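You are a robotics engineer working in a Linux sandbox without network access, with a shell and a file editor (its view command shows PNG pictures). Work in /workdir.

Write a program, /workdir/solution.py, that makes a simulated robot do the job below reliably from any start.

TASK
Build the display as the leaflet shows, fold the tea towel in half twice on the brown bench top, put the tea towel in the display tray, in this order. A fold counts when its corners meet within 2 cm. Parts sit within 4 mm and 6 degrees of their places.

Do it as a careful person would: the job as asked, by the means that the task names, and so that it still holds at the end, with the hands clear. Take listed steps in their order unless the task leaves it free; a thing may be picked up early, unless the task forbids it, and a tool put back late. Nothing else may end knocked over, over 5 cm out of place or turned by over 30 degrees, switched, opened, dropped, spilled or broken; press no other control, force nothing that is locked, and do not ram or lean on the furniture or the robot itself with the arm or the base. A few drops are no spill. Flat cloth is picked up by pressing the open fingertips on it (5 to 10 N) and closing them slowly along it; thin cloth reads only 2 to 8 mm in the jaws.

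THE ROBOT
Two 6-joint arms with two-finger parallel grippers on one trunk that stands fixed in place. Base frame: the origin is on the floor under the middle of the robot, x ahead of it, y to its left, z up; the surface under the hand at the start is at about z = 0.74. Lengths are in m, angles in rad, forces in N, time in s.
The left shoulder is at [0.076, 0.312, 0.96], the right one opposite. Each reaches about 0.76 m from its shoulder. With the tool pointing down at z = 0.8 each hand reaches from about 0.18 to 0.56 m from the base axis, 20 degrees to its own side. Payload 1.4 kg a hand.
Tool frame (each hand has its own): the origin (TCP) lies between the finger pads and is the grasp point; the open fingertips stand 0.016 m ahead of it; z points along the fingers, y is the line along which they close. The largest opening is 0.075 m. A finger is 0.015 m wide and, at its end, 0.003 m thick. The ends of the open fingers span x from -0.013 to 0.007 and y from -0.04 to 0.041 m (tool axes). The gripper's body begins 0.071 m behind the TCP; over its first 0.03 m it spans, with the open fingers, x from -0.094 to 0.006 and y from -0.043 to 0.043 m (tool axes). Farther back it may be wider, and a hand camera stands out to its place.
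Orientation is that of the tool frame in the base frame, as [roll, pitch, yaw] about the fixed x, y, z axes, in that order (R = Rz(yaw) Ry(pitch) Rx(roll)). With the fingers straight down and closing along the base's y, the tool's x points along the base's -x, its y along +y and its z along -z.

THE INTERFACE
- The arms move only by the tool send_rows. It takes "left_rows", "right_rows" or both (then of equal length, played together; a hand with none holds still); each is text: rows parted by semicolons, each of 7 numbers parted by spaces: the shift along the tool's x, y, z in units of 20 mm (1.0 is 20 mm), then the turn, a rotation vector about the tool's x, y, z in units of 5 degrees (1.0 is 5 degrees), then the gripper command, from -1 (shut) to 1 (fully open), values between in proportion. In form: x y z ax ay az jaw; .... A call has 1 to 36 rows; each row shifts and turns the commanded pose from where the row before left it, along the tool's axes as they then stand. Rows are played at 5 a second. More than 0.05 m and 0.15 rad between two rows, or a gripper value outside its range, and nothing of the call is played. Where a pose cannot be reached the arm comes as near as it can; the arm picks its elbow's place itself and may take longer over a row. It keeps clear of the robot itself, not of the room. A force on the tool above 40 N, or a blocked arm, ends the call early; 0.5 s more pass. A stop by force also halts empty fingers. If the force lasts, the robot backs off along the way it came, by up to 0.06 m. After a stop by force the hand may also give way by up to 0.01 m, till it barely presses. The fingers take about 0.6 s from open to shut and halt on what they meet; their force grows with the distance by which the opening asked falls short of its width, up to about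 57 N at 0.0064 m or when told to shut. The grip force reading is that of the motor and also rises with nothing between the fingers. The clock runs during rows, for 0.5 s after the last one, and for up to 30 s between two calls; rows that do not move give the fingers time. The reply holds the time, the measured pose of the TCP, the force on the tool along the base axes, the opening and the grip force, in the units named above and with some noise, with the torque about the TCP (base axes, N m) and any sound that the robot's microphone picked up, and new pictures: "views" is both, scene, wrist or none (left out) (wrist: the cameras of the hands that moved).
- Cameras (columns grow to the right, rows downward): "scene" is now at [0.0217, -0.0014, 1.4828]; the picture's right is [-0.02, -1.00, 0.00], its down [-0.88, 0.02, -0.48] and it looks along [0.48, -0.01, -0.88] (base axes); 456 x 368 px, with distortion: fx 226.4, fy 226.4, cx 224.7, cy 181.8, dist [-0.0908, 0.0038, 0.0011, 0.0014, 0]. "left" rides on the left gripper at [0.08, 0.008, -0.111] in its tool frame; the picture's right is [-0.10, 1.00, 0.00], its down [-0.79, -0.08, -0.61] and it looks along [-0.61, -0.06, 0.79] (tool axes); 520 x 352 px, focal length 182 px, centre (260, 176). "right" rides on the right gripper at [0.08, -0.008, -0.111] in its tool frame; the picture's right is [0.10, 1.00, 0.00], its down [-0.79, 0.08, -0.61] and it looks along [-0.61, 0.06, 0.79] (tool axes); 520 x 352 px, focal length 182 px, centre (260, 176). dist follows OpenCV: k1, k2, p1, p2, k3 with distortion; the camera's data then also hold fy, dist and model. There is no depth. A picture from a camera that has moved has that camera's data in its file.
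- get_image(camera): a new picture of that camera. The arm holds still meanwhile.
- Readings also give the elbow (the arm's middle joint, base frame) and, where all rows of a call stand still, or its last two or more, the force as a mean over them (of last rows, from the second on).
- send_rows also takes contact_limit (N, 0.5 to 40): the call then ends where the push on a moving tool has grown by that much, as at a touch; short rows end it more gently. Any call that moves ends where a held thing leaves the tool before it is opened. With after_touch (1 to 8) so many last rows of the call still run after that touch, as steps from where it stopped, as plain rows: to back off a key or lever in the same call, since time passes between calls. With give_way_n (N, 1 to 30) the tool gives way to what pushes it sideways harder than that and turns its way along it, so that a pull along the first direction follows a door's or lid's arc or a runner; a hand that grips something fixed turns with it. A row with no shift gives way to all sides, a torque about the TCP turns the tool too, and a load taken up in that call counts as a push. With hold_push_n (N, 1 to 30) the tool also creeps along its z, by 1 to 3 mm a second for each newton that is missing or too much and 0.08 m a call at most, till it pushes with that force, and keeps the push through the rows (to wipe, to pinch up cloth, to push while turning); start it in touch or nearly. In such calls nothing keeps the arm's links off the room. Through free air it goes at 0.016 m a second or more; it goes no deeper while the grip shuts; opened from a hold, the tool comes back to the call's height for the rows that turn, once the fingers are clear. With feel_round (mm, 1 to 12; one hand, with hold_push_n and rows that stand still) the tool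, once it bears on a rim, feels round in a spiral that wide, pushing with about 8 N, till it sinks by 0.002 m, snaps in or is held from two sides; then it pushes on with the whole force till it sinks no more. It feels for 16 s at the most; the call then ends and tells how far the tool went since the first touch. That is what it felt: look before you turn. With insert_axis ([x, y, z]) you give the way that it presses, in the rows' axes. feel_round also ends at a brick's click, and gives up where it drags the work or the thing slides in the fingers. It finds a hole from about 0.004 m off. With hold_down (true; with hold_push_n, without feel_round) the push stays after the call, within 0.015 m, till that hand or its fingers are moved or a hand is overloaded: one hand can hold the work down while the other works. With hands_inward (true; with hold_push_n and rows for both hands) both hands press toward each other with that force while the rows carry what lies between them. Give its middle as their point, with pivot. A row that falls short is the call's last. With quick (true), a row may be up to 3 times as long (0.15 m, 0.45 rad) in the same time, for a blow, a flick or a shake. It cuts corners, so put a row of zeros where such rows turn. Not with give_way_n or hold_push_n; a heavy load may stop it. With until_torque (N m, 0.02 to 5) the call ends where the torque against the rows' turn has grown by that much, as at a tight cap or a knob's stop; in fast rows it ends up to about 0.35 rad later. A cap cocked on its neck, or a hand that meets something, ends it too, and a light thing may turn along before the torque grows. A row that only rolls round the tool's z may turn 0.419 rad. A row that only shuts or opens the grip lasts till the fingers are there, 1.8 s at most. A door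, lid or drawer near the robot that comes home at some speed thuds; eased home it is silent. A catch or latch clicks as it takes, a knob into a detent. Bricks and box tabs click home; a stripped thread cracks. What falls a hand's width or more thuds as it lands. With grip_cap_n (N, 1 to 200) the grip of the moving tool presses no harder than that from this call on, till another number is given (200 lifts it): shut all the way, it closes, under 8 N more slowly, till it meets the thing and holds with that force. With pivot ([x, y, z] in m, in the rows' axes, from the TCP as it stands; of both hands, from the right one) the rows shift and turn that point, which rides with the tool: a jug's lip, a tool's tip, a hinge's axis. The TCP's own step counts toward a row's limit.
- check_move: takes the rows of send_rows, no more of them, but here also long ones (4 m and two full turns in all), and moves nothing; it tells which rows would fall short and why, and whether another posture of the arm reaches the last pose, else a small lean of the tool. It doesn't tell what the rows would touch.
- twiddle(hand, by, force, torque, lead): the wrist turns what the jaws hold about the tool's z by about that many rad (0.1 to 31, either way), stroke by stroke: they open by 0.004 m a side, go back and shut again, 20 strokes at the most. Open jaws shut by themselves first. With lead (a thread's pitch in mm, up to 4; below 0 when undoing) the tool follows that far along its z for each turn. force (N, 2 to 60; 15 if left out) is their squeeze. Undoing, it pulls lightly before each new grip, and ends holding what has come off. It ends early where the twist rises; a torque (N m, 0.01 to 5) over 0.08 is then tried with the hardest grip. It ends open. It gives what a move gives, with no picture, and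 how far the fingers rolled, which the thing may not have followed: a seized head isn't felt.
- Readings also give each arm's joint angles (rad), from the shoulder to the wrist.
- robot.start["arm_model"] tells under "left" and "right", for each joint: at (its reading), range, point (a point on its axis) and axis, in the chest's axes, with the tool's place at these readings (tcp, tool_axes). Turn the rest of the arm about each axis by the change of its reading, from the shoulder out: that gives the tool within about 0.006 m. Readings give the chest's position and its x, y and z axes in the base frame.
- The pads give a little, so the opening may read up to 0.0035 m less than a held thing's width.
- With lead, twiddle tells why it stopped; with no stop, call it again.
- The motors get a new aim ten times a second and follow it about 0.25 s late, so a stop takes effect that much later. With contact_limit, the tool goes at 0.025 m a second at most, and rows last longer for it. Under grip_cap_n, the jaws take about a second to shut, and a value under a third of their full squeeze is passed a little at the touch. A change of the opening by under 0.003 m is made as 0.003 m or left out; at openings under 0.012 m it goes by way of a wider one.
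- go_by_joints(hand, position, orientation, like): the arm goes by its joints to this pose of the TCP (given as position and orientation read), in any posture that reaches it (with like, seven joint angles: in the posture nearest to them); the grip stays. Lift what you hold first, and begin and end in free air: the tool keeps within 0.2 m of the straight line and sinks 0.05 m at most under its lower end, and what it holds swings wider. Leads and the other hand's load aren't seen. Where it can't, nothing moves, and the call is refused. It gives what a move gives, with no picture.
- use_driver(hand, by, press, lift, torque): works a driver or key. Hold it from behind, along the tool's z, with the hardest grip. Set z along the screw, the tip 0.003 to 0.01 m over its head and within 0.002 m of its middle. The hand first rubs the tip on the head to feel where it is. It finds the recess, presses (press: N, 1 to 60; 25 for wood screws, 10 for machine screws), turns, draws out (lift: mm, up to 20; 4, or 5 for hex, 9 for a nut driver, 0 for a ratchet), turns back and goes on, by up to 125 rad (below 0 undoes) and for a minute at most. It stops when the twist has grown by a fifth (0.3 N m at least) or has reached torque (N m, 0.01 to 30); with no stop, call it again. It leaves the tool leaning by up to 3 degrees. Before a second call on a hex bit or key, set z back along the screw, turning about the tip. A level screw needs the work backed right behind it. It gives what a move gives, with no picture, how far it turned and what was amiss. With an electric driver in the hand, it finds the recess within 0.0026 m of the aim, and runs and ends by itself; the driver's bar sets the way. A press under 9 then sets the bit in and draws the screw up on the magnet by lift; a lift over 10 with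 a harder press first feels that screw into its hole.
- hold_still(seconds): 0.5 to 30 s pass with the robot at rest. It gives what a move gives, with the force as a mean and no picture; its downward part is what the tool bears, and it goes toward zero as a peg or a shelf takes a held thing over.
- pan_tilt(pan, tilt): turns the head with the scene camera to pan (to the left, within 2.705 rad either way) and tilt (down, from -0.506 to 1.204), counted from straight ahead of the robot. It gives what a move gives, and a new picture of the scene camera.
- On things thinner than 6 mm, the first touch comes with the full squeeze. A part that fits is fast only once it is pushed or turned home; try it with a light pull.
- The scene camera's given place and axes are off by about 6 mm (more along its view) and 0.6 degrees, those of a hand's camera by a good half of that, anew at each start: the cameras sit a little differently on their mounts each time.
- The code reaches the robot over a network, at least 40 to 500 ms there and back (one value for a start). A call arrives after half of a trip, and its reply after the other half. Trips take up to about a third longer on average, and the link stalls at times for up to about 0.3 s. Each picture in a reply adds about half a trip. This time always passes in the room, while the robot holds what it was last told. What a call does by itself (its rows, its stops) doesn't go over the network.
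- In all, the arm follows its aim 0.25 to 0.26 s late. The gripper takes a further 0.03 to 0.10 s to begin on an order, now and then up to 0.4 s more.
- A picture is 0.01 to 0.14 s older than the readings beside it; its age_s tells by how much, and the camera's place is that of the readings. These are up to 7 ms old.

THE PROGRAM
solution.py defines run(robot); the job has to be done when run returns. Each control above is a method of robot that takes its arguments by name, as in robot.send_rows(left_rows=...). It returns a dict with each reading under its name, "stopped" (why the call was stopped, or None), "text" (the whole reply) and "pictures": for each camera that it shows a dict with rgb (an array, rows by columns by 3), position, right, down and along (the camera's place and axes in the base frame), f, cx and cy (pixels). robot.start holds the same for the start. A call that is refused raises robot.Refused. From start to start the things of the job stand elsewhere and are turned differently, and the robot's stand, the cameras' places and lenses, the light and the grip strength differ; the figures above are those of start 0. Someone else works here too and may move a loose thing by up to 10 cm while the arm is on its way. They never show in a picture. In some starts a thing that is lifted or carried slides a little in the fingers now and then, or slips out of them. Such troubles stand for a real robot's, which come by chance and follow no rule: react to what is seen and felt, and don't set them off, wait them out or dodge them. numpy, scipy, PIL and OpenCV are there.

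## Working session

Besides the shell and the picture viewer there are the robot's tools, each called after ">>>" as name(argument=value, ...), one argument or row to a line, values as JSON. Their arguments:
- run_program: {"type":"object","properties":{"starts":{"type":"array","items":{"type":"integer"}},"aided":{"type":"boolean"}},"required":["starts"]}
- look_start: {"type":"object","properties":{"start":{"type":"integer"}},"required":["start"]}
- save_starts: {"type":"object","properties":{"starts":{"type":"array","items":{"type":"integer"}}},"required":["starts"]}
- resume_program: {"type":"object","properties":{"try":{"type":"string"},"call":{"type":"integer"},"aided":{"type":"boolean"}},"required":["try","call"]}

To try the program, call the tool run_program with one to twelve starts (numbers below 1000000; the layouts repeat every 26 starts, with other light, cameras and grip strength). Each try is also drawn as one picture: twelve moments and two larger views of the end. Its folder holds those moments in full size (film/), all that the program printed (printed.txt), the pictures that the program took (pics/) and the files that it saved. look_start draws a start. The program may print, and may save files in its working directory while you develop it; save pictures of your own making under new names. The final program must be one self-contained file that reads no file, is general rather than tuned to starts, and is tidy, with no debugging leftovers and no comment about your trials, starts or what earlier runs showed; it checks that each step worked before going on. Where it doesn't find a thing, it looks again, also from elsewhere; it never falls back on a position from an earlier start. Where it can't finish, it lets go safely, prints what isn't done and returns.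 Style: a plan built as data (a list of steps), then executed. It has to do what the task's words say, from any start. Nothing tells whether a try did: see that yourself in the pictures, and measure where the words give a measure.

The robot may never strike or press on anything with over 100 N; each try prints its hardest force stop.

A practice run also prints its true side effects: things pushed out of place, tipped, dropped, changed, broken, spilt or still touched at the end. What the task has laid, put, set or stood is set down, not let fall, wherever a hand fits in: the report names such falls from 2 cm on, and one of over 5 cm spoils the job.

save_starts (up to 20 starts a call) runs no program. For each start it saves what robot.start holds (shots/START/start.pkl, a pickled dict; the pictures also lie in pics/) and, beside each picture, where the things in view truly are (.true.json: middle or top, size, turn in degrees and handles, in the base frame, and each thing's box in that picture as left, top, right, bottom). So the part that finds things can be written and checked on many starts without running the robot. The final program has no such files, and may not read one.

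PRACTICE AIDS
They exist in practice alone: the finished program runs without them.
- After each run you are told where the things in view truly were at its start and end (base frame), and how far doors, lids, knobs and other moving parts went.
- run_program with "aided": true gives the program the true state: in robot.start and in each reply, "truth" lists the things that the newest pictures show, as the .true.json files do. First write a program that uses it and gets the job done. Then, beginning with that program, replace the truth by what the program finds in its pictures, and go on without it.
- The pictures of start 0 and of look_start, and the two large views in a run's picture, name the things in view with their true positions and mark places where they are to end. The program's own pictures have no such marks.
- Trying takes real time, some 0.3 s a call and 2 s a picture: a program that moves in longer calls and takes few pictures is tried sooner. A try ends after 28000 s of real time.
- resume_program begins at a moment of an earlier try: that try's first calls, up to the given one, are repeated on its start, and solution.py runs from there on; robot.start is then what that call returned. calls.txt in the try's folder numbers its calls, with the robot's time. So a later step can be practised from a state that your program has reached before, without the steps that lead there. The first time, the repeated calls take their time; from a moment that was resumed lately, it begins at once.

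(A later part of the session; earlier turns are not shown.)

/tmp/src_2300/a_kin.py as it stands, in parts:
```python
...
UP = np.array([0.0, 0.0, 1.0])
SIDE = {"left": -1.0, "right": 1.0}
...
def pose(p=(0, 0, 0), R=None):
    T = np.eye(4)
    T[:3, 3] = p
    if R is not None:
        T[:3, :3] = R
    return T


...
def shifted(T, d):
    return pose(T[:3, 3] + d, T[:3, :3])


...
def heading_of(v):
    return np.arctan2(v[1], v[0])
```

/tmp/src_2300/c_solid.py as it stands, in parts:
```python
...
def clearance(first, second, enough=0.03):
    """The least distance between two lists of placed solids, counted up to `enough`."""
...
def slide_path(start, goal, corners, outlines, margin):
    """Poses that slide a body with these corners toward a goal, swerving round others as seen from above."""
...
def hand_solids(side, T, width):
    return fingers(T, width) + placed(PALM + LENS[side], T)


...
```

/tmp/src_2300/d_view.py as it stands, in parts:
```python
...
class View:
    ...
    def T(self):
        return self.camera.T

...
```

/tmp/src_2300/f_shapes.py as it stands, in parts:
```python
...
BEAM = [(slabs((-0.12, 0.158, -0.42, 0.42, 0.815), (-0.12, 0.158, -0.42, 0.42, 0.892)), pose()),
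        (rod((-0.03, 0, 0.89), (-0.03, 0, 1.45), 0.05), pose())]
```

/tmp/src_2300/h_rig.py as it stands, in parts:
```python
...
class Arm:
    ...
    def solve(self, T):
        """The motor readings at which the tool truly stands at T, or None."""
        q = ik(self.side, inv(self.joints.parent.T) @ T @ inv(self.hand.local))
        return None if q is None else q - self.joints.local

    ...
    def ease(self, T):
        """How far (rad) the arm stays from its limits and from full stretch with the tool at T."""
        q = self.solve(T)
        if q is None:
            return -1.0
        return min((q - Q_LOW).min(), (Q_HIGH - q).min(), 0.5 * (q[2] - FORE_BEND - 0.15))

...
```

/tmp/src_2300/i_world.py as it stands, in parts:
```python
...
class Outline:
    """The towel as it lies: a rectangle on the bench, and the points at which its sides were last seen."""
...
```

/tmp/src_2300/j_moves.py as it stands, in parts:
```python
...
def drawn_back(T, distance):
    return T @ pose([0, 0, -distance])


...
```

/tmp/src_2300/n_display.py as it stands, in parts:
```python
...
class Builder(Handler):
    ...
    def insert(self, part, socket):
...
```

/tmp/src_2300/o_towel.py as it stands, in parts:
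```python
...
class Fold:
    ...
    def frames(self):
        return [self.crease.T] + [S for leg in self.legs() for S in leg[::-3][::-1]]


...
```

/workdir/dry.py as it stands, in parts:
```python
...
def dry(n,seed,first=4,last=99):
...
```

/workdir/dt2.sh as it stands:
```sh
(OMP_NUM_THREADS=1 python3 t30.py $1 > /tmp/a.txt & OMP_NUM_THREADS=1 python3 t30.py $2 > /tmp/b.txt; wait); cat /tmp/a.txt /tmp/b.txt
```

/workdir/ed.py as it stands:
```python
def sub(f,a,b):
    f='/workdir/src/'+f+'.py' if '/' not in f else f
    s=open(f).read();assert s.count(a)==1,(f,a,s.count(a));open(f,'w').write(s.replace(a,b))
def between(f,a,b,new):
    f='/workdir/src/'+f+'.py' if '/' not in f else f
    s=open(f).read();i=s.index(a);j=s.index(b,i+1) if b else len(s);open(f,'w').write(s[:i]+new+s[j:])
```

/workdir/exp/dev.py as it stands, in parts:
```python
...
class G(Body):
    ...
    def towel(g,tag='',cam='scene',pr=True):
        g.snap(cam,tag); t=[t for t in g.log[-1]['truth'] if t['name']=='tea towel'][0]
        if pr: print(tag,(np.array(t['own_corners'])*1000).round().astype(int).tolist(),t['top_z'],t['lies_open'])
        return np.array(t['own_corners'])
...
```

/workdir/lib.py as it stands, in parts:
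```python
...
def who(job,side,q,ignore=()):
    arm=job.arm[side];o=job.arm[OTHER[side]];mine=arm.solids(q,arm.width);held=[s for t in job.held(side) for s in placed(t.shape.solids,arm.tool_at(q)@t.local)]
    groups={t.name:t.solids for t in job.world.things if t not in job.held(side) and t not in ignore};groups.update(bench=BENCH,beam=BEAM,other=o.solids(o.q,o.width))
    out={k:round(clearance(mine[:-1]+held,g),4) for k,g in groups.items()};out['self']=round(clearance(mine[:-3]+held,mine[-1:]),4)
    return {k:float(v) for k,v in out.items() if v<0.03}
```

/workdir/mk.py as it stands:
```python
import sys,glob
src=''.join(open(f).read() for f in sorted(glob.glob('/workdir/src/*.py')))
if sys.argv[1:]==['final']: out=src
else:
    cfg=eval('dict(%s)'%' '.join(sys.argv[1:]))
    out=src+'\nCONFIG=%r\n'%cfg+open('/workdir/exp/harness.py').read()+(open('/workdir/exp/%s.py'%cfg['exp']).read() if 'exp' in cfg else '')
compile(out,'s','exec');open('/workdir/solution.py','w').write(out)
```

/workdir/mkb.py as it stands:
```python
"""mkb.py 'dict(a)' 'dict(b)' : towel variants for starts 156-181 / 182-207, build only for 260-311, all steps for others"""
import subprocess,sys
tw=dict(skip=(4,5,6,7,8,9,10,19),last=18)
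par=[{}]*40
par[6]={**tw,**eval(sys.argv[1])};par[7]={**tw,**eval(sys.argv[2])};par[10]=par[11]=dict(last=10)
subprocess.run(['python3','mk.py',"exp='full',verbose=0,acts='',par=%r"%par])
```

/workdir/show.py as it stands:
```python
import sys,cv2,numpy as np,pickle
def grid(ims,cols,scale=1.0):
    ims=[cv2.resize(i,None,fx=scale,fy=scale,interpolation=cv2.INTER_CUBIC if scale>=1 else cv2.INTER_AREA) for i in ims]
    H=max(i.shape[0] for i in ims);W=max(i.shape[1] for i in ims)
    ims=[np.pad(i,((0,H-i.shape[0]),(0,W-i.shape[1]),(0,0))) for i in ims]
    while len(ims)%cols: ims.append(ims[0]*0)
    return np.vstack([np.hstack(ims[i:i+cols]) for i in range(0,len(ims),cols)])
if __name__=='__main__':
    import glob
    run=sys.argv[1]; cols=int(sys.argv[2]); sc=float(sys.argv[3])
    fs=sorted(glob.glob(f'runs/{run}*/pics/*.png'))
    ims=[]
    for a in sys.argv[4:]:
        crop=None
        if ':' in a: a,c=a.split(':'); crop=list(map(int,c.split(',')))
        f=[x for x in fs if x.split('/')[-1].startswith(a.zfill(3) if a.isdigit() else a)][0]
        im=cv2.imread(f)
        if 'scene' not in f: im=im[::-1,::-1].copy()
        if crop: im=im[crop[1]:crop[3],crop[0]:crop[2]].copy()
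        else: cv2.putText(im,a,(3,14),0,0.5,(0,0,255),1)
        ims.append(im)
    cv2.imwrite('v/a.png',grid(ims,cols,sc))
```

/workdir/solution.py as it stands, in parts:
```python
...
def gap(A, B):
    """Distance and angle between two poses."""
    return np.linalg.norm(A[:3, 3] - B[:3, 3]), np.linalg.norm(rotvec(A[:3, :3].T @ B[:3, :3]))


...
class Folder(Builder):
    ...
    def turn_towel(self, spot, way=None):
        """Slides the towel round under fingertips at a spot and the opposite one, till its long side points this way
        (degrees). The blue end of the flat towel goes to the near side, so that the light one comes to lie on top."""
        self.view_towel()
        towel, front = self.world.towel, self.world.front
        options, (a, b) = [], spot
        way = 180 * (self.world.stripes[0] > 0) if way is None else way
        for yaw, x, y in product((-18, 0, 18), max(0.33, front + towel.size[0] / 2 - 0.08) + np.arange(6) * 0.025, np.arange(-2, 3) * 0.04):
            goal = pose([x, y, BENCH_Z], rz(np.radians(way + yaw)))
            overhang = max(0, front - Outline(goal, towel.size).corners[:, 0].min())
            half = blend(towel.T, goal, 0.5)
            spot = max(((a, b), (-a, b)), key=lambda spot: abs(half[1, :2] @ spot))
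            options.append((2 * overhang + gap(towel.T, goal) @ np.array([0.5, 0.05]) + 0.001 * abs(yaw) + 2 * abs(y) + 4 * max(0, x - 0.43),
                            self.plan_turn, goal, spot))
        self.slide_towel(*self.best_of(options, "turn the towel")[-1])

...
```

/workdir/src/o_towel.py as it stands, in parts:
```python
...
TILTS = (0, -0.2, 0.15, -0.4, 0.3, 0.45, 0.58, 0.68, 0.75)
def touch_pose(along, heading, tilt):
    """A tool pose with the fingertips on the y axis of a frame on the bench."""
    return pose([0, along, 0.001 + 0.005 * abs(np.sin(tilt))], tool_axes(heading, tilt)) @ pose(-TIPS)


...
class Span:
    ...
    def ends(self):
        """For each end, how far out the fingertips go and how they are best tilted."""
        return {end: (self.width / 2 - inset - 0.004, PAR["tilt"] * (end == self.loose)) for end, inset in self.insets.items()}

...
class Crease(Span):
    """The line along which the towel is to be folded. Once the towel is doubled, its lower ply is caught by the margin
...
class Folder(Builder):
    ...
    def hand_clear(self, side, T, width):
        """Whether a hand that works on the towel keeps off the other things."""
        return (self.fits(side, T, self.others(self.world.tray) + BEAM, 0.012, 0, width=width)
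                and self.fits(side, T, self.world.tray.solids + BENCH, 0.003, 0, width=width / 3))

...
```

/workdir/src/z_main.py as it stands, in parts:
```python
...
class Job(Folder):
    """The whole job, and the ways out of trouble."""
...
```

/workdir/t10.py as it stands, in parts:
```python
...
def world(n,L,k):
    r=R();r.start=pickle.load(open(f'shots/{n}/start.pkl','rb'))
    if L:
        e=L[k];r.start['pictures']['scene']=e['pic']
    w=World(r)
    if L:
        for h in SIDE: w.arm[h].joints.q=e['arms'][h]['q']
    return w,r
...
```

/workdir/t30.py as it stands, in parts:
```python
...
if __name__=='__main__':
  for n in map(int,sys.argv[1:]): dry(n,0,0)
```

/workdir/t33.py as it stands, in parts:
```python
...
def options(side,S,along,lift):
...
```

```bash
cd /workdir && time sh dt2.sh "0 1 2 3 4 5 6 7 8 9 10 11 12" "13 14 15 16 17 18 19 20 21 22 23 24 25" | sed 's/| d |[^|]*|//' | cut -c1-220
```

```text
0  60,40 [0.33 0.  ] -0 l17 r26 L0.6 s125 | l17 r0[ 0.43 -0.  ] -0 oh0/-3 j1 | [0.42 0.  ] -0 l26 r26 L0.8 s125 | l26 r33[ 0.58 -0.  ] 90 oh-18/-26 j11 | d d | [0.29 0.  ] -0 l9 r17 L-0.2 s0 6s
1  -60,-40 [0.32 0.  ] -0 l17 r17 L0.6 s125 | l26 r0[0.44 0.  ] -0 oh5/1 j0 | [0.41 0.  ] -0 l26 r26 L0.8 s125 | l26 r33[0.59 0.  ] 90 oh-12/-22 j11 | d d | [0.31 0.  ] 0 l17 r26 L-0.2 s0 4s
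2  60,40 [ 0.33 -0.04] -0 l39 r17 L0.6 s125 | l26 r0[ 0.43 -0.  ] -0 oh0/-3 j6 | [0.42 0.  ] -0 l33 r26 L0.8 s125 | l26 r26[ 0.58 -0.  ] 90 oh-18/-26 j11 | d d | [0.29 0.  ] 0 l17 r9 L-0.2 s0 5s
3  60,40 [0.27 0.  ] -0 l9 r9 L0.3 s95 | l17 r0[0.38 0.  ] -0 oh0/-3 j0 | [0.33 0.  ] -0 l9 r26 L0.6 s95 | l0 r9[ 0.49 -0.  ] 90 oh-14/-22 j11 | d d | [0.2 0. ] -0 l0 r9 L-0.7 s0 8s
4  60,40 [0.33 0.  ] -0 l26 r26 L0.6 s125 | l26 r0[ 0.43 -0.  ] -0 oh0/-3 j1 | [0.42 0.  ] -0 l26 r26 L0.8 s125 | l26 r26[ 0.58 -0.  ] 90 oh-18/-26 j11 | d d | [0.29 0.  ] 0 l9 r17 L-0.2 s0 5s
5  60,40 [0.33 0.  ] -0 l33 r9 L0.6 s125 | l26 r0[ 0.43 -0.  ] -0 oh0/-3 j1 | [0.42 0.  ] -0 l33 r26 L0.8 s125 | l26 r26[ 0.58 -0.  ] 90 oh-18/-26 j11 | d d | [0.29 0.  ] 0 l17 r9 L-0.2 s0 5s
6  60,40 FAIL Trouble('no way to pinch the towel')best_of < best < fold < dry 6s
7  60,40 [0.27 0.  ] -0 l9 r9 L0.3 s125 | l17 r0[0.4 0. ] -0 oh4/-1 j1 | [0.39 0.  ] 14 l9 r26 L0.8 s125 | l26 r26[ 0.56 -0.  ] 90 oh-12/-24 j11 | d d | [0.28 0.  ] -0 l9 r17 L-0.3 s0 7s
8  60,40 [0.27 0.  ] -0 l9 r9 L0.3 s125 | l9 r0[0.38 0.  ] -0 oh0/-3 j0 | [0.36 0.04] 14 l9 r26 L0.8 s125 | l17 r26[0.55 0.  ] 90 oh-14/-28 j11 | d d | [0.26 0.  ] -0 l17 r9 L-0.5 s0 7s
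9  60,40 [0.33 0.  ] -0 l26 r17 L0.6 s125 | l26 r0[ 0.43 -0.  ] -0 oh-10/-13 j1 | [0.42 0.  ] -0 l26 r26 L0.8 s125 | l26 r26[ 0.56 -0.  ] 90 oh-28/-34 j10 | d d | [0.28 0.  ] 0 l17 r9 L-0.3 s0 5s
10  60,40 [ 0.33 -0.04] -0 l33 r17 L0.6 s125 | l26 r0[ 0.43 -0.  ] -0 oh-5/-8 j2 | [0.39 0.04] -0 l17 r17 L0.8 s125 | l26 r26[ 0.56 -0.  ] 90 oh-20/-29 j11 | d d | [0.28 0.  ] 0 l9 r17 L-0.3 s0 6s
11  60,40 [0.33 0.  ] -0 l17 r33 L0.6 s125 | l26 r0[ 0.43 -0.  ] -0 oh-5/-8 j1 | [0.42 0.  ] -0 l26 r26 L0.8 s125 | l26 r26[ 0.56 -0.  ] 90 oh-23/-29 j10 | d d | [0.28 0.  ] -0 l9 r17 L-0.3 s0 4s
12  60,40 [0.33 0.  ] -0 l17 r26 L0.6 s125 | l17 r0[ 0.43 -0.  ] -0 oh-5/-8 j1 | [0.42 0.  ] -0 l26 r26 L0.8 s125 | l17 r26[ 0.56 -0.  ] 90 oh-23/-29 j10 | d d | [0.28 0.  ] 0 l9 r17 L-0.3 s0 4s
13  60,40 [0.33 0.  ] -0 l17 r26 L0.6 s125 | l17 r0[ 0.43 -0.  ] -0 oh-5/-8 j1 | [0.42 0.  ] -0 l26 r26 L0.8 s125 | l17 r26[ 0.56 -0.  ] 90 oh-23/-29 j10 | d d | [0.28 0.  ] -0 l9 r17 L-0.3 s0 4s
14  60,40 [0.33 0.  ] -0 l26 r17 L0.6 s125 | l26 r0[ 0.43 -0.  ] -0 oh0/-3 j1 | [0.42 0.  ] -0 l33 r26 L0.8 s125 | l26 r26[ 0.58 -0.  ] 90 oh-18/-26 j11 | d d | [0.29 0.  ] 0 l17 r9 L-0.2 s0 4s
15  60,40 [0.33 0.  ] -0 l26 r26 L0.6 s125 | l26 r0[ 0.43 -0.  ] -0 oh-5/-8 j1 | [0.39 0.04] -0 l17 r17 L0.8 s125 | l26 r26[ 0.56 -0.  ] 90 oh-20/-29 j11 | d d | [0.28 0.  ] -0 l9 r17 L-0.3 s0 8s
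16  60,40 [0.33 0.  ] -0 l17 r26 L0.6 s125 | l17 r0[ 0.43 -0.  ] -0 oh-5/-8 j1 | [0.42 0.  ] -0 l26 r26 L0.8 s125 | l17 r26[ 0.56 -0.  ] 90 oh-23/-29 j10 | d d | [0.28 0.  ] -0 l9 r17 L-0.3 s0 4s
17  60,40 [0.33 0.  ] -0 l26 r17 L0.6 s125 | l26 r0[ 0.43 -0.  ] -0 oh0/-3 j1 | [0.42 0.  ] -0 l33 r26 L0.8 s125 | l26 r26[ 0.58 -0.  ] 90 oh-18/-26 j11 | d d | [0.29 0.  ] 0 l17 r9 L-0.2 s0 5s
18  60,40 [ 0.33 -0.04] -0 l33 r17 L0.6 s125 | l17 r0[ 0.43 -0.  ] -0 oh2/-3 j8 | [0.42 0.  ] -0 l33 r26 L0.8 s125 | l26 r26[ 0.58 -0.  ] 90 oh-18/-26 j11 | d d | [0.29 0.  ] 0 l17 r9 L-0.2 s0 4s
19  60,40 [0.33 0.  ] -0 l26 r17 L0.6 s125 | l17 r0[ 0.43 -0.  ] -0 oh0/-3 j1 | [0.42 0.  ] -0 l33 r26 L0.8 s125 | l26 r26[ 0.58 -0.  ] 90 oh-18/-26 j11 | d d | [0.29 0.  ] -0 l9 r17 L-0.2 s0 4s
20  60,40 [0.27 0.  ] -0 l9 r9 L0.3 s125 | l17 r0[0.4 0. ] -0 oh4/-1 j1 | [0.39 0.04] -0 l17 r17 L0.8 s125 | l26 r33[ 0.58 -0.  ] 90 oh-15/-26 j11 | d d | [0.29 0.  ] -0 l17 r9 L-0.2 s0 6s
21  60,40 [0.27 0.  ] -0 l9 r9 L0.3 s125 | l9 r0[0.38 0.  ] -0 oh0/-3 j0 | [0.39 0.04] -0 l17 r17 L0.8 s125 | l26 r33[ 0.56 -0.  ] 90 oh-20/-29 j11 | d d | [0.28 0.  ] 0 l9 r17 L-0.3 s0 6s
22  60,40 [0.27 0.  ] -0 l9 r9 L0.3 s95 | l0 r0[0.38 0.  ] -0 oh0/-3 j0 | [0.33 0.  ] -0 l9 r26 L0.6 s125 | l0 r9[0.5 0. ] 90 oh-14/-23 j12 | d d | [0.22 0.  ] -0 l0 r9 L-0.5 s0 5s
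23  60,40 [0.27 0.  ] -0 l9 r0 L0.3 s125 | l17 r0[0.4 0. ] -0 oh4/-1 j1 | [0.39 0.04] -0 l17 r17 L0.8 s125 | l26 r26[ 0.58 -0.  ] 90 oh-15/-26 j11 | d d | [0.29 0.  ] 0 l17 r9 L-0.2 s0 6s
24  60,40 [0.33 0.  ] -0 l26 r9 L0.6 s125 | l17 r0[ 0.43 -0.  ] -0 oh-5/-8 j1 | [0.42 0.  ] -0 l26 r17 L0.8 s125 | l26 r26[ 0.56 -0.  ] 90 oh-23/-29 j10 | d d | [0.28 0.  ] 0 l17 r9 L-0.3 s0 5s
25  -60,-40 [0.32 0.  ] -0 l26 r9 L0.6 s125 | l26 r0[0.44 0.  ] -0 oh5/1 j0 | [0.41 0.  ] -0 l33 r26 L0.8 s125 | l33 r26[0.59 0.  ] 90 oh-12/-22 j11 | d d | [0.31 0.  ] 0 l26 r17 L-0.2 s0 4s
real	1m11.408s
user	2m13.819s
sys	0m0.171s
```

```bash
cd /workdir && cat > /tmp/d6.py <<'EOF'
import sys;sys.path.insert(0,'/workdir')
from t30 import *
job=dry(6,0,0);w=job.world
print(w.front,w.towel.T[:2,3],w.towel.size,np.degrees(heading_of(w.towel.T[:3,0])))
for t in w.things: print(t.name,t.T[:3,3].round(3),round(np.degrees(heading_of(t.T[:3,0]))))
c=Crease(w.towel,w.stripes,0);print(c.T[:3,3],c.ends)
for side,s in SIDE.items():
    for tilt in TILTS:
        G=touch_pose(s*c.ends[s][0],-s*np.pi/2,tilt);T=c.T@G;a=job.arm[side]
        print(side,tilt,T[:3,3].round(2),'%.2f'%a.ease(T),'beam %.3f'%clearance(hand_solids(side,T,0.0),BEAM,0.05),[job.hand_clear(side,P,0.052) for P in (T,shifted(T,UP*.05))], who(job,side,a.solve(T)) if tilt in(0,0.3) else '')
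EOF
python3 /tmp/d6.py 2>&1 | cut -c1-250; tail -8 lib.py
```

```text
6 | d | l26 r0[0.44 0.08] 162 oh4/2 j19 | 60,40 FAIL Trouble('no way to pinch the towel')best_of < best < fold < dry 5s
0.18999999999999995 [0.402 0.092] [0.461 0.317] 162.0
leaflet [ 0.741 -0.069  0.74 ] -85
tray [ 0.371 -0.614  0.74 ] -90
post block [0.472 0.303 0.74 ] -71
sign [ 0.521 -0.614  0.836] -90
label [ 0.521 -0.614  0.754] -90
hoop [ 0.521 -0.614  0.868] -90
first post [ 0.521 -0.674  0.746] -90
second post [ 0.521 -0.554  0.746] -90
[0.402 0.092 0.74 ] {1: (np.float64(0.14049999999999999), 0.0), -1: (np.float64(0.14049999999999999), 0.0)}
left 0 [0.45 0.23 0.76] 0.46 beam 0.050 [np.False_, True] {'post block': 0.0119, 'bench': 0.006}
left -0.2 [0.44 0.22 0.76] 0.55 beam 0.050 [np.False_, True] 
left 0.15 [0.45 0.23 0.76] 0.39 beam 0.050 [np.False_, True] 
left -0.4 [0.44 0.22 0.76] 0.63 beam 0.050 [np.False_, True] 
left 0.3 [0.45 0.23 0.76] 0.31 beam 0.050 [np.False_, True] {'post block': 0.0085, 'bench': 0.006}
left 0.45 [0.45 0.23 0.76] 0.22 beam 0.050 [np.False_, True] 
left 0.58 [0.45 0.23 0.76] 0.14 beam 0.050 [np.False_, True] 
left 0.68 [0.45 0.24 0.76] 0.07 beam 0.050 [np.False_, True] 
left 0.75 [0.45 0.24 0.76] 0.01 beam 0.050 [np.False_, True] 
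right 0 [ 0.36 -0.04  0.76] 0.59 beam 0.050 [True, True] {'bench': 0.006}
right -0.2 [ 0.36 -0.04  0.76] 0.43 beam 0.050 [True, True] 
right 0.15 [ 0.36 -0.04  0.76] 0.69 beam 0.050 [True, True] 
right -0.4 [ 0.36 -0.03  0.76] 0.10 beam 0.050 [True, np.False_] 
right 0.3 [ 0.36 -0.05  0.76] 0.78 beam 0.050 [True, True] {'bench': 0.006}
right 0.45 [ 0.36 -0.05  0.76] 0.86 beam 0.050 [True, True] 
right 0.58 [ 0.36 -0.05  0.76] 0.81 beam 0.050 [True, True] 
right 0.68 [ 0.36 -0.05  0.76] 0.72 beam 0.050 [True, True] 
right 0.75 [ 0.36 -0.05  0.76] 0.67 beam 0.050 [True, True] 
    class U(pickle.Unpickler):
        def persistent_load(s,k): return names[k]
    return U(open(glob.glob(f'/workdir/runs/{run}*/state_{n}.pkl')[0],'rb')).load()
def who(job,side,q,ignore=()):
    arm=job.arm[side];o=job.arm[OTHER[side]];mine=arm.solids(q,arm.width);held=[s for t in job.held(side) for s in placed(t.shape.solids,arm.tool_at(q)@t.local)]
    groups={t.name:t.solids for t in job.world.things if t not in job.held(side) and t not in ignore};groups.update(bench=BENCH,beam=BEAM,other=o.solids(o.q,o.width))
    out={k:round(clearance(mine[:-1]+held,g),4) for k,g in groups.items()};out['self']=round(clearance(mine[:-3]+held,mine[-1:]),4)
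    return {k:float(v) for k,v in out.items() if v<0.03}
```

```bash
cd /workdir && grep -n "def slide_path" -B 14 -A 32 src/*.py | cut -d- -f3- | cut -c1-200; cat > /tmp/d6.py <<'EOF'
import sys;sys.path.insert(0,'/workdir')
from t30 import *
f=Job.plan_turn
def g(job,goal,spot):
    r=f(job,goal,spot);towel=job.world.towel
    outlines = [thing.corners for thing in job.world.things if thing.known and not thing.parent]
    path = slide_path(towel.T, goal, Outline(pose(), towel.size).corners, outlines, 0.015 * job.care)
    if not job.folds: print(goal[:2,3].round(3),round(np.degrees(heading_of(goal[:3,0]))),spot,bool(r),len(path),'%.3f'%min([T[0,3]-abs(T[0,:2]@spot) for T in path] or [0]),path and path[-1][:2,3].round(3), towel.T[:2,3].round(3))
    return r
Job.plan_turn=g
job=dry(6,0,0)
EOF
python3 /tmp/d6.py 2>&1 | cut -c1-250 | head -50
```

```text
    if not first or not second:
        return enough
    A, B = ([(apply(T, s.middle), s.radius) for s, T in group] for group in (first, second))
    apart = np.linalg.norm(np.array([c for c, _ in A])[:, None] - np.array([c for c, _ in B]), axis=2)
    apart -= np.array([r for _, r in A])[:, None] + np.array([r for _, r in B])
    least = enough
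    for i, j in zip(*np.nonzero(apart < enough)):
        (a, Ta), (b, Tb) = first[i], second[j]
        D = inv(Tb) @ Ta
        if b.distance(apply(D, a.middle)) - a.radius < least:
            least = min(least, b.distance(apply(D, a.skin)).min(), a.distance(apply(inv(D), b.skin)).min())
    return least


src/c_solid.py:72:def slide_path(start, goal, corners, outlines, margin):
    """Poses that slide a body with these corners toward a goal, swerving round others as seen from above."""
    ways, path, shift = np.array([rz(angle)[0] for angle in np.radians(np.arange(0, 360, 3))]), [start], np.zeros(3)
    for k, T in enumerate(line(start, goal, 0.012, 0.06) + [goal] * 20):
        shift *= max(0, 1 - 0.007 / (np.linalg.norm(shift) + 1e-9))
        for outline in outlines * 2:
            needs = (outline @ ways.T).max(0) - ((apply(T, corners) + shift) @ ways.T).min(0) + min(margin, 0.005 * k)
            shift += ways[needs.argmin()] * max(0, needs.min())
        if sum(gap(path[-1], shifted(T, shift))) > 0.003:
            path.append(shifted(T, shift))
    return path


FINGER = [slabs((-0.005, 0.005, 0, 0.003, 0.016), (-0.052, 0.005, 0, 0.014, -0.034), (-0.052, 0.005, 0, 0.022, -0.066)),
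          slabs((-0.052, -0.040, 0, 0.014, -0.034), (-0.094, -0.040, 0, 0.024, -0.052), (-0.094, 0.005, 0, 0.024, -0.069))]
FINGERS = {1: FINGER, -1: [Solid(s.corners * [1, -1, 1]) for s in FINGER]}
PALM = [slabs((-0.092, 0.002, -0.042, 0.042, -0.061), (-0.088, -0.004, -0.042, 0.042, -0.088)),
        slabs((-0.095, -0.060, -0.016, 0.016, -0.090), (-0.095, -0.060, -0.016, 0.016, -0.112)),
        rod([-0.044, 0, -0.088], [-0.044, 0, -0.200], 0.032, 10)]
LENS = {side: [rod([0.075, -0.008 * s, -0.105], [0.093, -0.008 * s, -0.128], 0.017, 6),
               rod([-0.02, 0, -0.125], [0.085, -0.008 * s, -0.118], 0.005, 4)] for side, s in SIDE.items()}
UPPER_ARM = rod([0, 0, -0.03], [0, 0, UPPER + 0.03], 0.05, 6)
FOREARM = rod([0, 0, -0.03], [0, 0, FORE + 0.03], 0.045, 6)
WRIST_MOTOR = slabs((-WRIST - 0.03, 0.032, -0.036, 0.036, 0.028), (-0.035, 0.032, -0.032, 0.032, 0.098))


def fingers(T, width):
    return [(s, T @ pose([0, sign * width / 2, 0])) for sign in FINGERS for s in FINGERS[sign]]


def hand_solids(side, T, width):
    return fingers(T, width) + placed(PALM + LENS[side], T)

[0.416 0.   ] 180 (-0.11, 0.11) False 30 0.268 [ 0.38  -0.001] [ 0.409 -0.102]
[0.44 0.  ] 180 (-0.11, 0.11) False 30 0.268 [ 0.38  -0.002] [ 0.409 -0.102]
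[0.39 0.  ] 180 (-0.11, 0.11) False 30 0.267 [ 0.38  -0.001] [ 0.409 -0.102]
[ 0.416 -0.04 ] 180 (-0.11, 0.11) False 29 0.270 [ 0.38  -0.043] [ 0.409 -0.102]
[0.44 0.  ] 162 (-0.11, 0.11) False 24 0.275 [ 0.346 -0.009] [ 0.409 -0.102]
[0.416 0.   ] 162 (-0.11, 0.11) False 24 0.275 [ 0.346 -0.006] [ 0.409 -0.102]
[ 0.44 -0.04] 180 (-0.11, 0.11) False 29 0.270 [ 0.381 -0.046] [ 0.409 -0.102]
[0.416 0.04 ] 180 (-0.11, 0.11) False 30 0.268 [0.38  0.039] [ 0.409 -0.102]
[0.44 0.  ] -162 (-0.11, 0.11) False 34 0.220 [ 0.358 -0.008] [ 0.409 -0.102]
[0.366 0.   ] 180 (-0.11, 0.11) False 29 0.256 [0.366 0.   ] [ 0.409 -0.102]
[0.416 0.   ] -162 (-0.11, 0.11) False 34 0.220 [ 0.358 -0.006] [ 0.409 -0.102]
[ 0.39 -0.04] 180 (-0.11, 0.11) False 29 0.269 [ 0.379 -0.041] [ 0.409 -0.102]
[ 0.416 -0.08 ] 180 (-0.11, 0.11) False 29 0.272 [ 0.382 -0.083] [ 0.409 -0.102]
[0.39 0.  ] 162 (-0.11, 0.11) False 24 0.275 [ 0.346 -0.004] [ 0.409 -0.102]
[ 0.44 -0.04] 162 (-0.11, 0.11) False 25 0.277 [ 0.348 -0.046] [ 0.409 -0.102]
[0.44 0.04] 180 (-0.11, 0.11) False 30 0.267 [0.38  0.038] [ 0.409 -0.102]
[ 0.416 -0.04 ] 162 (-0.11, 0.11) False 24 0.277 [ 0.348 -0.046] [ 0.409 -0.102]
[0.465 0.   ] 180 (-0.11, 0.11) False 30 0.268 [ 0.38  -0.004] [ 0.409 -0.102]
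[0.465 0.   ] 162 (-0.11, 0.11) False 25 0.275 [ 0.346 -0.008] [ 0.409 -0.102]
[0.39 0.04] 180 (-0.11, 0.11) False 30 0.266 [0.38  0.039] [ 0.409 -0.102]
[0.39 0.  ] -162 (-0.11, 0.11) False 34 0.220 [ 0.358 -0.006] [ 0.409 -0.102]
[ 0.44 -0.08] 180 (-0.11, 0.11) False 29 0.272 [ 0.383 -0.086] [ 0.409 -0.102]
[0.34 0.  ] 180 (-0.11, 0.11) False 29 0.230 [0.34 0.  ] [ 0.409 -0.102]
[ 0.44 -0.04] -162 (-0.11, 0.11) False 34 0.224 [ 0.363 -0.048] [ 0.409 -0.102]
[ 0.366 -0.04 ] 180 (-0.11, 0.11) False 29 0.256 [ 0.366 -0.04 ] [ 0.409 -0.102]
[ 0.416 -0.04 ] -162 (-0.11, 0.11) False 34 0.224 [ 0.362 -0.045] [ 0.409 -0.102]
[0.44 0.04] 162 (-0.11, 0.11) False 24 0.273 [0.344 0.032] [ 0.409 -0.102]
[0.465 0.   ] -162 (-0.11, 0.11) False 34 0.220 [ 0.359 -0.01 ] [ 0.409 -0.102]
[ 0.39 -0.08] 180 (-0.11, 0.11) False 29 0.270 [ 0.38  -0.081] [ 0.409 -0.102]
[0.416 0.04 ] 162 (-0.11, 0.11) False 24 0.273 [0.344 0.034] [ 0.409 -0.102]
[0.366 0.   ] 162 (-0.11, 0.11) False 24 0.275 [ 0.345 -0.002] [ 0.409 -0.102]
[ 0.39 -0.04] 162 (-0.11, 0.11) False 24 0.277 [ 0.348 -0.044] [ 0.409 -0.102]
[ 0.44 -0.08] 162 (-0.11, 0.11) False 24 0.280 [ 0.35  -0.089] [ 0.409 -0.102]
[ 0.416 -0.08 ] 162 (-0.11, 0.11) False 24 0.279 [ 0.35  -0.087] [ 0.409 -0.102]
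[0.416 0.08 ] 180 (-0.11, 0.11) False 30 0.267 [0.38  0.041] [ 0.409 -0.102]
[0.44 0.04] -162 (-0.11, 0.11) False 34 0.220 [ 0.358 -0.006] [ 0.409 -0.102]
[ 0.465 -0.04 ] 180 (-0.11, 0.11) False 29 0.270 [ 0.381 -0.048] [ 0.409 -0.102]
[0.366 0.04 ] 180 (-0.11, 0.11) False 29 0.256 [0.366 0.04 ] [ 0.409 -0.102]
[ 0.465 -0.04 ] 162 (-0.11, 0.11) False 25 0.277 [ 0.348 -0.049] [ 0.409 -0.102]
[0.416 0.04 ] -162 (-0.11, 0.11) False 34 0.220 [ 0.358 -0.006] [ 0.409 -0.102]
[0.366 0.   ] -162 (-0.11, 0.11) False 34 0.220 [ 0.358 -0.006] [ 0.409 -0.102]
[ 0.39 -0.04] -162 (-0.11, 0.11) False 34 0.223 [ 0.362 -0.043] [ 0.409 -0.102]
[ 0.34 -0.04] 180 (-0.11, 0.11) False 29 0.230 [ 0.34 -0.04] [ 0.409 -0.102]
[0.39 0.04] 162 (-0.11, 0.11) False 24 0.273 [0.343 0.036] [ 0.409 -0.102]
[ 0.44 -0.08] -162 (-0.11, 0.11) False 34 0.228 [ 0.367 -0.088] [ 0.409 -0.102]
[ 0.416 -0.08 ] -162 (-0.11, 0.11) False 34 0.228 [ 0.366 -0.085] [ 0.409 -0.102]
[ 0.366 -0.08 ] 180 (-0.11, 0.11) False 29 0.256 [ 0.366 -0.08 ] [ 0.409 -0.102]
[0.44 0.08] 180 (-0.11, 0.11) False 29 0.270 [0.38  0.041] [ 0.409 -0.102]
[ 0.465 -0.04 ] -162 (-0.11, 0.11) False 34 0.224 [ 0.363 -0.05 ] [ 0.409 -0.102]
[0.465 0.04 ] 180 (-0.11, 0.11) False 30 0.267 [0.38  0.036] [ 0.409 -0.102]
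```

```bash
cd /workdir && cat > /tmp/d6.py <<'EOF'
import sys;sys.path.insert(0,'/workdir')
from t30 import *
f=Job.touches;cnt=[0]
def g(job,span,frames,headings=None):
    r=f(job,span,frames,headings);cnt[0]+=1
    if cnt[0]==1:
        way=np.sign(frames[0][1, 1] + frames[-1][1, 1]);print(way,frames[0][1,1],frames[-1][1,1])
        for side,s in SIDE.items():
            arm=job.arm[side];out,best=span.ends[-s*way];R=[]
            for heading,tilt in product(headings,TILTS):
                G=touch_pose(-s*way*out,s*way*heading,tilt);poses=[shifted(frames[0]@G,UP*.05),drawn_back(frames[-1]@G,.05)]+[S@G for S in frames]
                e=min(map(arm.ease,poses))
                if e>0.08: R.append((round(np.degrees(heading)),tilt,round(e,2),round(min(clearance(hand_solids(side,T,0.0),BEAM,0.05) for T in poses),3),[k for k,T in enumerate(poses) if not job.hand_clear(side,T,0.0)]))
            print(side,[(S@G)[:2,3].round(2) for S in frames[1::3]],R)
    return r
Job.touches=g
job=dry(6,0,0)
EOF
python3 /tmp/d6.py 2>&1 | cut -c1-1500 | head -50; sed -i 's/dry(n,0,0)/dry(n,int(os.environ.get("SEED",0)),0)/' t30.py; for s in 1 2 3; do SEED=$s python3 t30.py 6 | cut -c1-230; done
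```

```text
-1.0 -0.6595898904087387 -0.7071067811865477
left [array([ 0.52, -0.  ]), array([0.38, 0.09]), array([0.28, 0.11])] [(135, 0.58, np.float64(0.14), np.float64(-0.038), [1, 8, 9, 10]), (135, 0.68, np.float64(0.21), np.float64(-0.038), [1, 8, 9, 10]), (135, 0.75, np.float64(0.25), np.float64(-0.037), [1, 4, 8, 9, 10]), (180, 0.45, np.float64(0.29), np.float64(-0.023), [1, 7, 8, 9, 10]), (180, 0.58, np.float64(0.22), np.float64(-0.036), [1, 7, 8, 9, 10]), (180, 0.68, np.float64(0.11), np.float64(-0.035), [1, 7, 8, 9, 10])]
right [array([ 0.31, -0.21]), array([ 0.36, -0.21]), array([ 0.45, -0.13])] [(90, 0, np.float64(0.18), 0.05, []), (90, -0.2, np.float64(0.26), 0.05, []), (90, 0.15, np.float64(0.11), np.float64(0.034), []), (90, -0.4, np.float64(0.32), 0.05, []), (135, 0, np.float64(0.34), np.float64(0.028), []), (135, -0.2, np.float64(0.16), 0.05, []), (135, 0.15, np.float64(0.43), np.float64(0.009), [2]), (135, 0.3, np.float64(0.44), np.float64(-0.007), [0, 2, 3]), (135, 0.45, np.float64(0.3), np.float64(-0.02), [0, 2, 3]), (135, 0.58, np.float64(0.18), np.float64(-0.029), [0, 2, 3]), (135, 0.68, np.float64(0.1), np.float64(-0.031), [0, 2, 3, 4]), (180, 0, np.float64(0.22), np.float64(0.04), []), (180, 0.15, np.float64(0.44), np.float64(0.034), []), (180, 0.3, np.float64(0.52), np.float64(0.026), []), (180, 0.45, np.float64(0.49), np.float64(0.016), []), (180, 0.58, np.float64(0.37), np.float64(0.011), [0, 2]), (180, 0.68, np.float64(0.28), np.float64(0.007), [0, 2, 3]), (180, 0.75, np.float64(0.22), np.float64(0.005), [0]), (225, 0, np.float64(0.22), 0.05, []), (225, 0.15, np.float64(0.12), 0.05, [])]
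6 | d | l26 r0[0.44 0.08] 162 oh4/2 j19 | 60,40 FAIL Trouble('no way to pinch the towel')best_of < best < fold < dry 7s
6 | d | l26 r0[0.44 0.08] 162 oh4/2 j19 | 60,40 FAIL Trouble('no way to pinch the towel')best_of < best < fold < dry 7s
6 | d | l17 r0[ 0.44 -0.  ] 162 oh4/2 j11 | 60,40 [0.27 0.  ] -0 l9 r9 L0.3 s125 | l0 r0[0.38 0.  ] -0 oh0/-3 j0 | [0.33 0.  ] -0 l9 r26 L0.6 s125 | l17 r11[ 0.53 -0.  ] 90 oh-14/-26 j11 | d d | [0.25 0.  ] -0 l9 r0 L-0.3 s0 5s
6 | d | l26 r0[0.44 0.08] 162 oh4/2 j19 | 60,40 FAIL Trouble('no way to pinch the towel')best_of < best < fold < dry 5s
```

```bash
cd /workdir && python3 - <<'EOF'
from ed import *
sub('o_towel','''        for yaw, x, y in product((-18, 0, 18), max(0.33, front + towel.size[0] / 2 - 0.08) + np.arange(6) * 0.025, np.arange(-2, 3) * 0.04):
''','''        for yaw, x, y, less in product((-18, 0, 18), max(0.33, front + towel.size[0] / 2 - 0.08) + np.arange(6) * 0.025,
                                       np.arange(-2, 3) * 0.04, (0, 0.025)):
''')
sub('o_towel','''            spot = max(((a, b), (-a, b)), key=lambda spot: abs(half[1, :2] @ spot))
            options.append((2 * overhang + gap(towel.T, goal) @ np.array([0.5, 0.05]) + 0.001 * abs(yaw) + 2 * abs(y) + 4 * max(0, x - 0.43),
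                            self.plan_turn, goal, spot))''','''            spot = max(((a - less, b), (less - a, b)), key=lambda spot: abs(half[1, :2] @ spot))
            cost = 2 * overhang + gap(towel.T, goal) @ np.array([0.5, 0.05]) + 0.001 * abs(yaw) + 2 * abs(y) + 4 * max(0, x - 0.43)
            options.append((cost + 3 * less, self.plan_turn, goal, spot))''')
EOF
for s in 0 1; do SEED=$s sh dt2.sh "6 3" "22 8" | cut -c1-250; done; python3 mkb.py "dict(slant=0.0)" "dict(slant=0.25)"; grep "^CONFIG" solution.py | cut -c1-300
```

```text
6 | d | l26 r0[ 0.44 -0.  ] 162 oh4/2 j11 | 60,40 [0.27 0.  ] -0 l17 r0 L0.3 s125 | l9 r0[0.38 0.  ] -0 oh0/-3 j0 | [0.33 0.  ] -0 l9 r26 L0.6 s125 | l17 r26[ 0.53 -0.  ] 90 oh-14/-26 j11 | d d | [0.25 0.  ] -0 l9 r0 L-0.3 s0 8s
3 | d | l11 r0[ 0.42 -0.  ] 180 oh11/0 j10 | 60,40 [0.27 0.  ] -0 l9 r9 L0.3 s95 | l17 r0[0.38 0.  ] -0 oh0/-3 j0 | [0.33 0.  ] -0 l9 r26 L0.6 s95 | l0 r9[ 0.49 -0.  ] 90 oh-14/-22 j11 | d d | [0.2 0. ] -0 l0 r9 L-0.7 s0 7s
22 | d | l0 r0[ 0.42 -0.  ] 180 oh11/1 j10 | 60,40 [0.27 0.  ] -0 l9 r9 L0.3 s95 | l0 r0[0.38 0.  ] -0 oh0/-3 j0 | [0.33 0.  ] -0 l9 r26 L0.6 s125 | l0 r9[0.5 0. ] 90 oh-14/-23 j12 | d d | [0.22 0.  ] -0 l0 r9 L-0.5 s0 5s
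8 | d | l0 r0[ 0.42 -0.  ] 180 oh8/0 j8 | 60,40 [0.27 0.  ] -0 l9 r9 L0.3 s125 | l9 r0[0.38 0.  ] -0 oh0/-3 j0 | [0.36 0.04] 14 l9 r26 L0.8 s125 | l17 r26[0.55 0.  ] 90 oh-14/-28 j11 | d d | [0.26 0.  ] -0 l17 r9 L-0.5 s0 7s
6 | d | l26 r0[0.44 0.04] 162 oh4/2 j18 | 60,40 [0.27 0.  ] -0 l9 r9 L0.3 s125 | l9 r0[0.38 0.  ] -0 oh0/-3 j0 | [0.33 0.  ] -0 l9 r26 L0.6 s125 | l17 r11[ 0.53 -0.  ] 90 oh-14/-26 j11 | d d | [0.25 0.  ] -0 l9 r0 L-0.3 s0 16s
3 | d | l11 r0[ 0.42 -0.  ] 180 oh11/0 j10 | 60,40 [0.27 0.  ] -0 l9 r9 L0.3 s95 | l9 r0[0.38 0.  ] -0 oh0/-3 j0 | [0.33 0.  ] -0 l9 r26 L0.6 s95 | l0 r9[ 0.49 -0.  ] 90 oh-14/-22 j11 | d d | [0.2 0. ] -0 l9 r0 L-0.7 s0 6s
22 | d | l0 r0[ 0.42 -0.  ] 180 oh11/1 j10 | 60,40 [0.27 0.  ] -0 l9 r9 L0.3 s95 | l9 r0[0.38 0.  ] -0 oh0/-3 j0 | [0.33 0.  ] -0 l9 r26 L0.6 s125 | l9 r11[0.5 0. ] 90 oh-14/-23 j12 | d d | [0.22 0.  ] -0 l9 r0 L-0.5 s0 5s
8 | d | l9 r9[ 0.42 -0.  ] 180 oh8/0 j8 | 60,40 [0.27 0.  ] -0 l9 r9 L0.3 s125 | l0 r0[0.38 0.  ] -0 oh0/-3 j0 | [0.36 0.04] 14 l9 r26 L0.8 s125 | l17 r26[0.55 0.  ] 90 oh-14/-28 j11 | d d | [0.26 0.  ] -0 l9 r17 L-0.5 s0 7s
CONFIG={'exp': 'full', 'verbose': 0, 'acts': '', 'par': [{}, {}, {}, {}, {}, {}, {'skip': (4, 5, 6, 7, 8, 9, 10, 19), 'last': 18, 'slant': 0.0}, {'skip': (4, 5, 6, 7, 8, 9, 10, 19), 'last': 18, 'slant': 0.25}, {}, {}, {'last': 10}, {'last': 10}, {}, {}, {}, {}, {}, {}, {}, {}, {}, {}, {}, {}, {}, {}
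```

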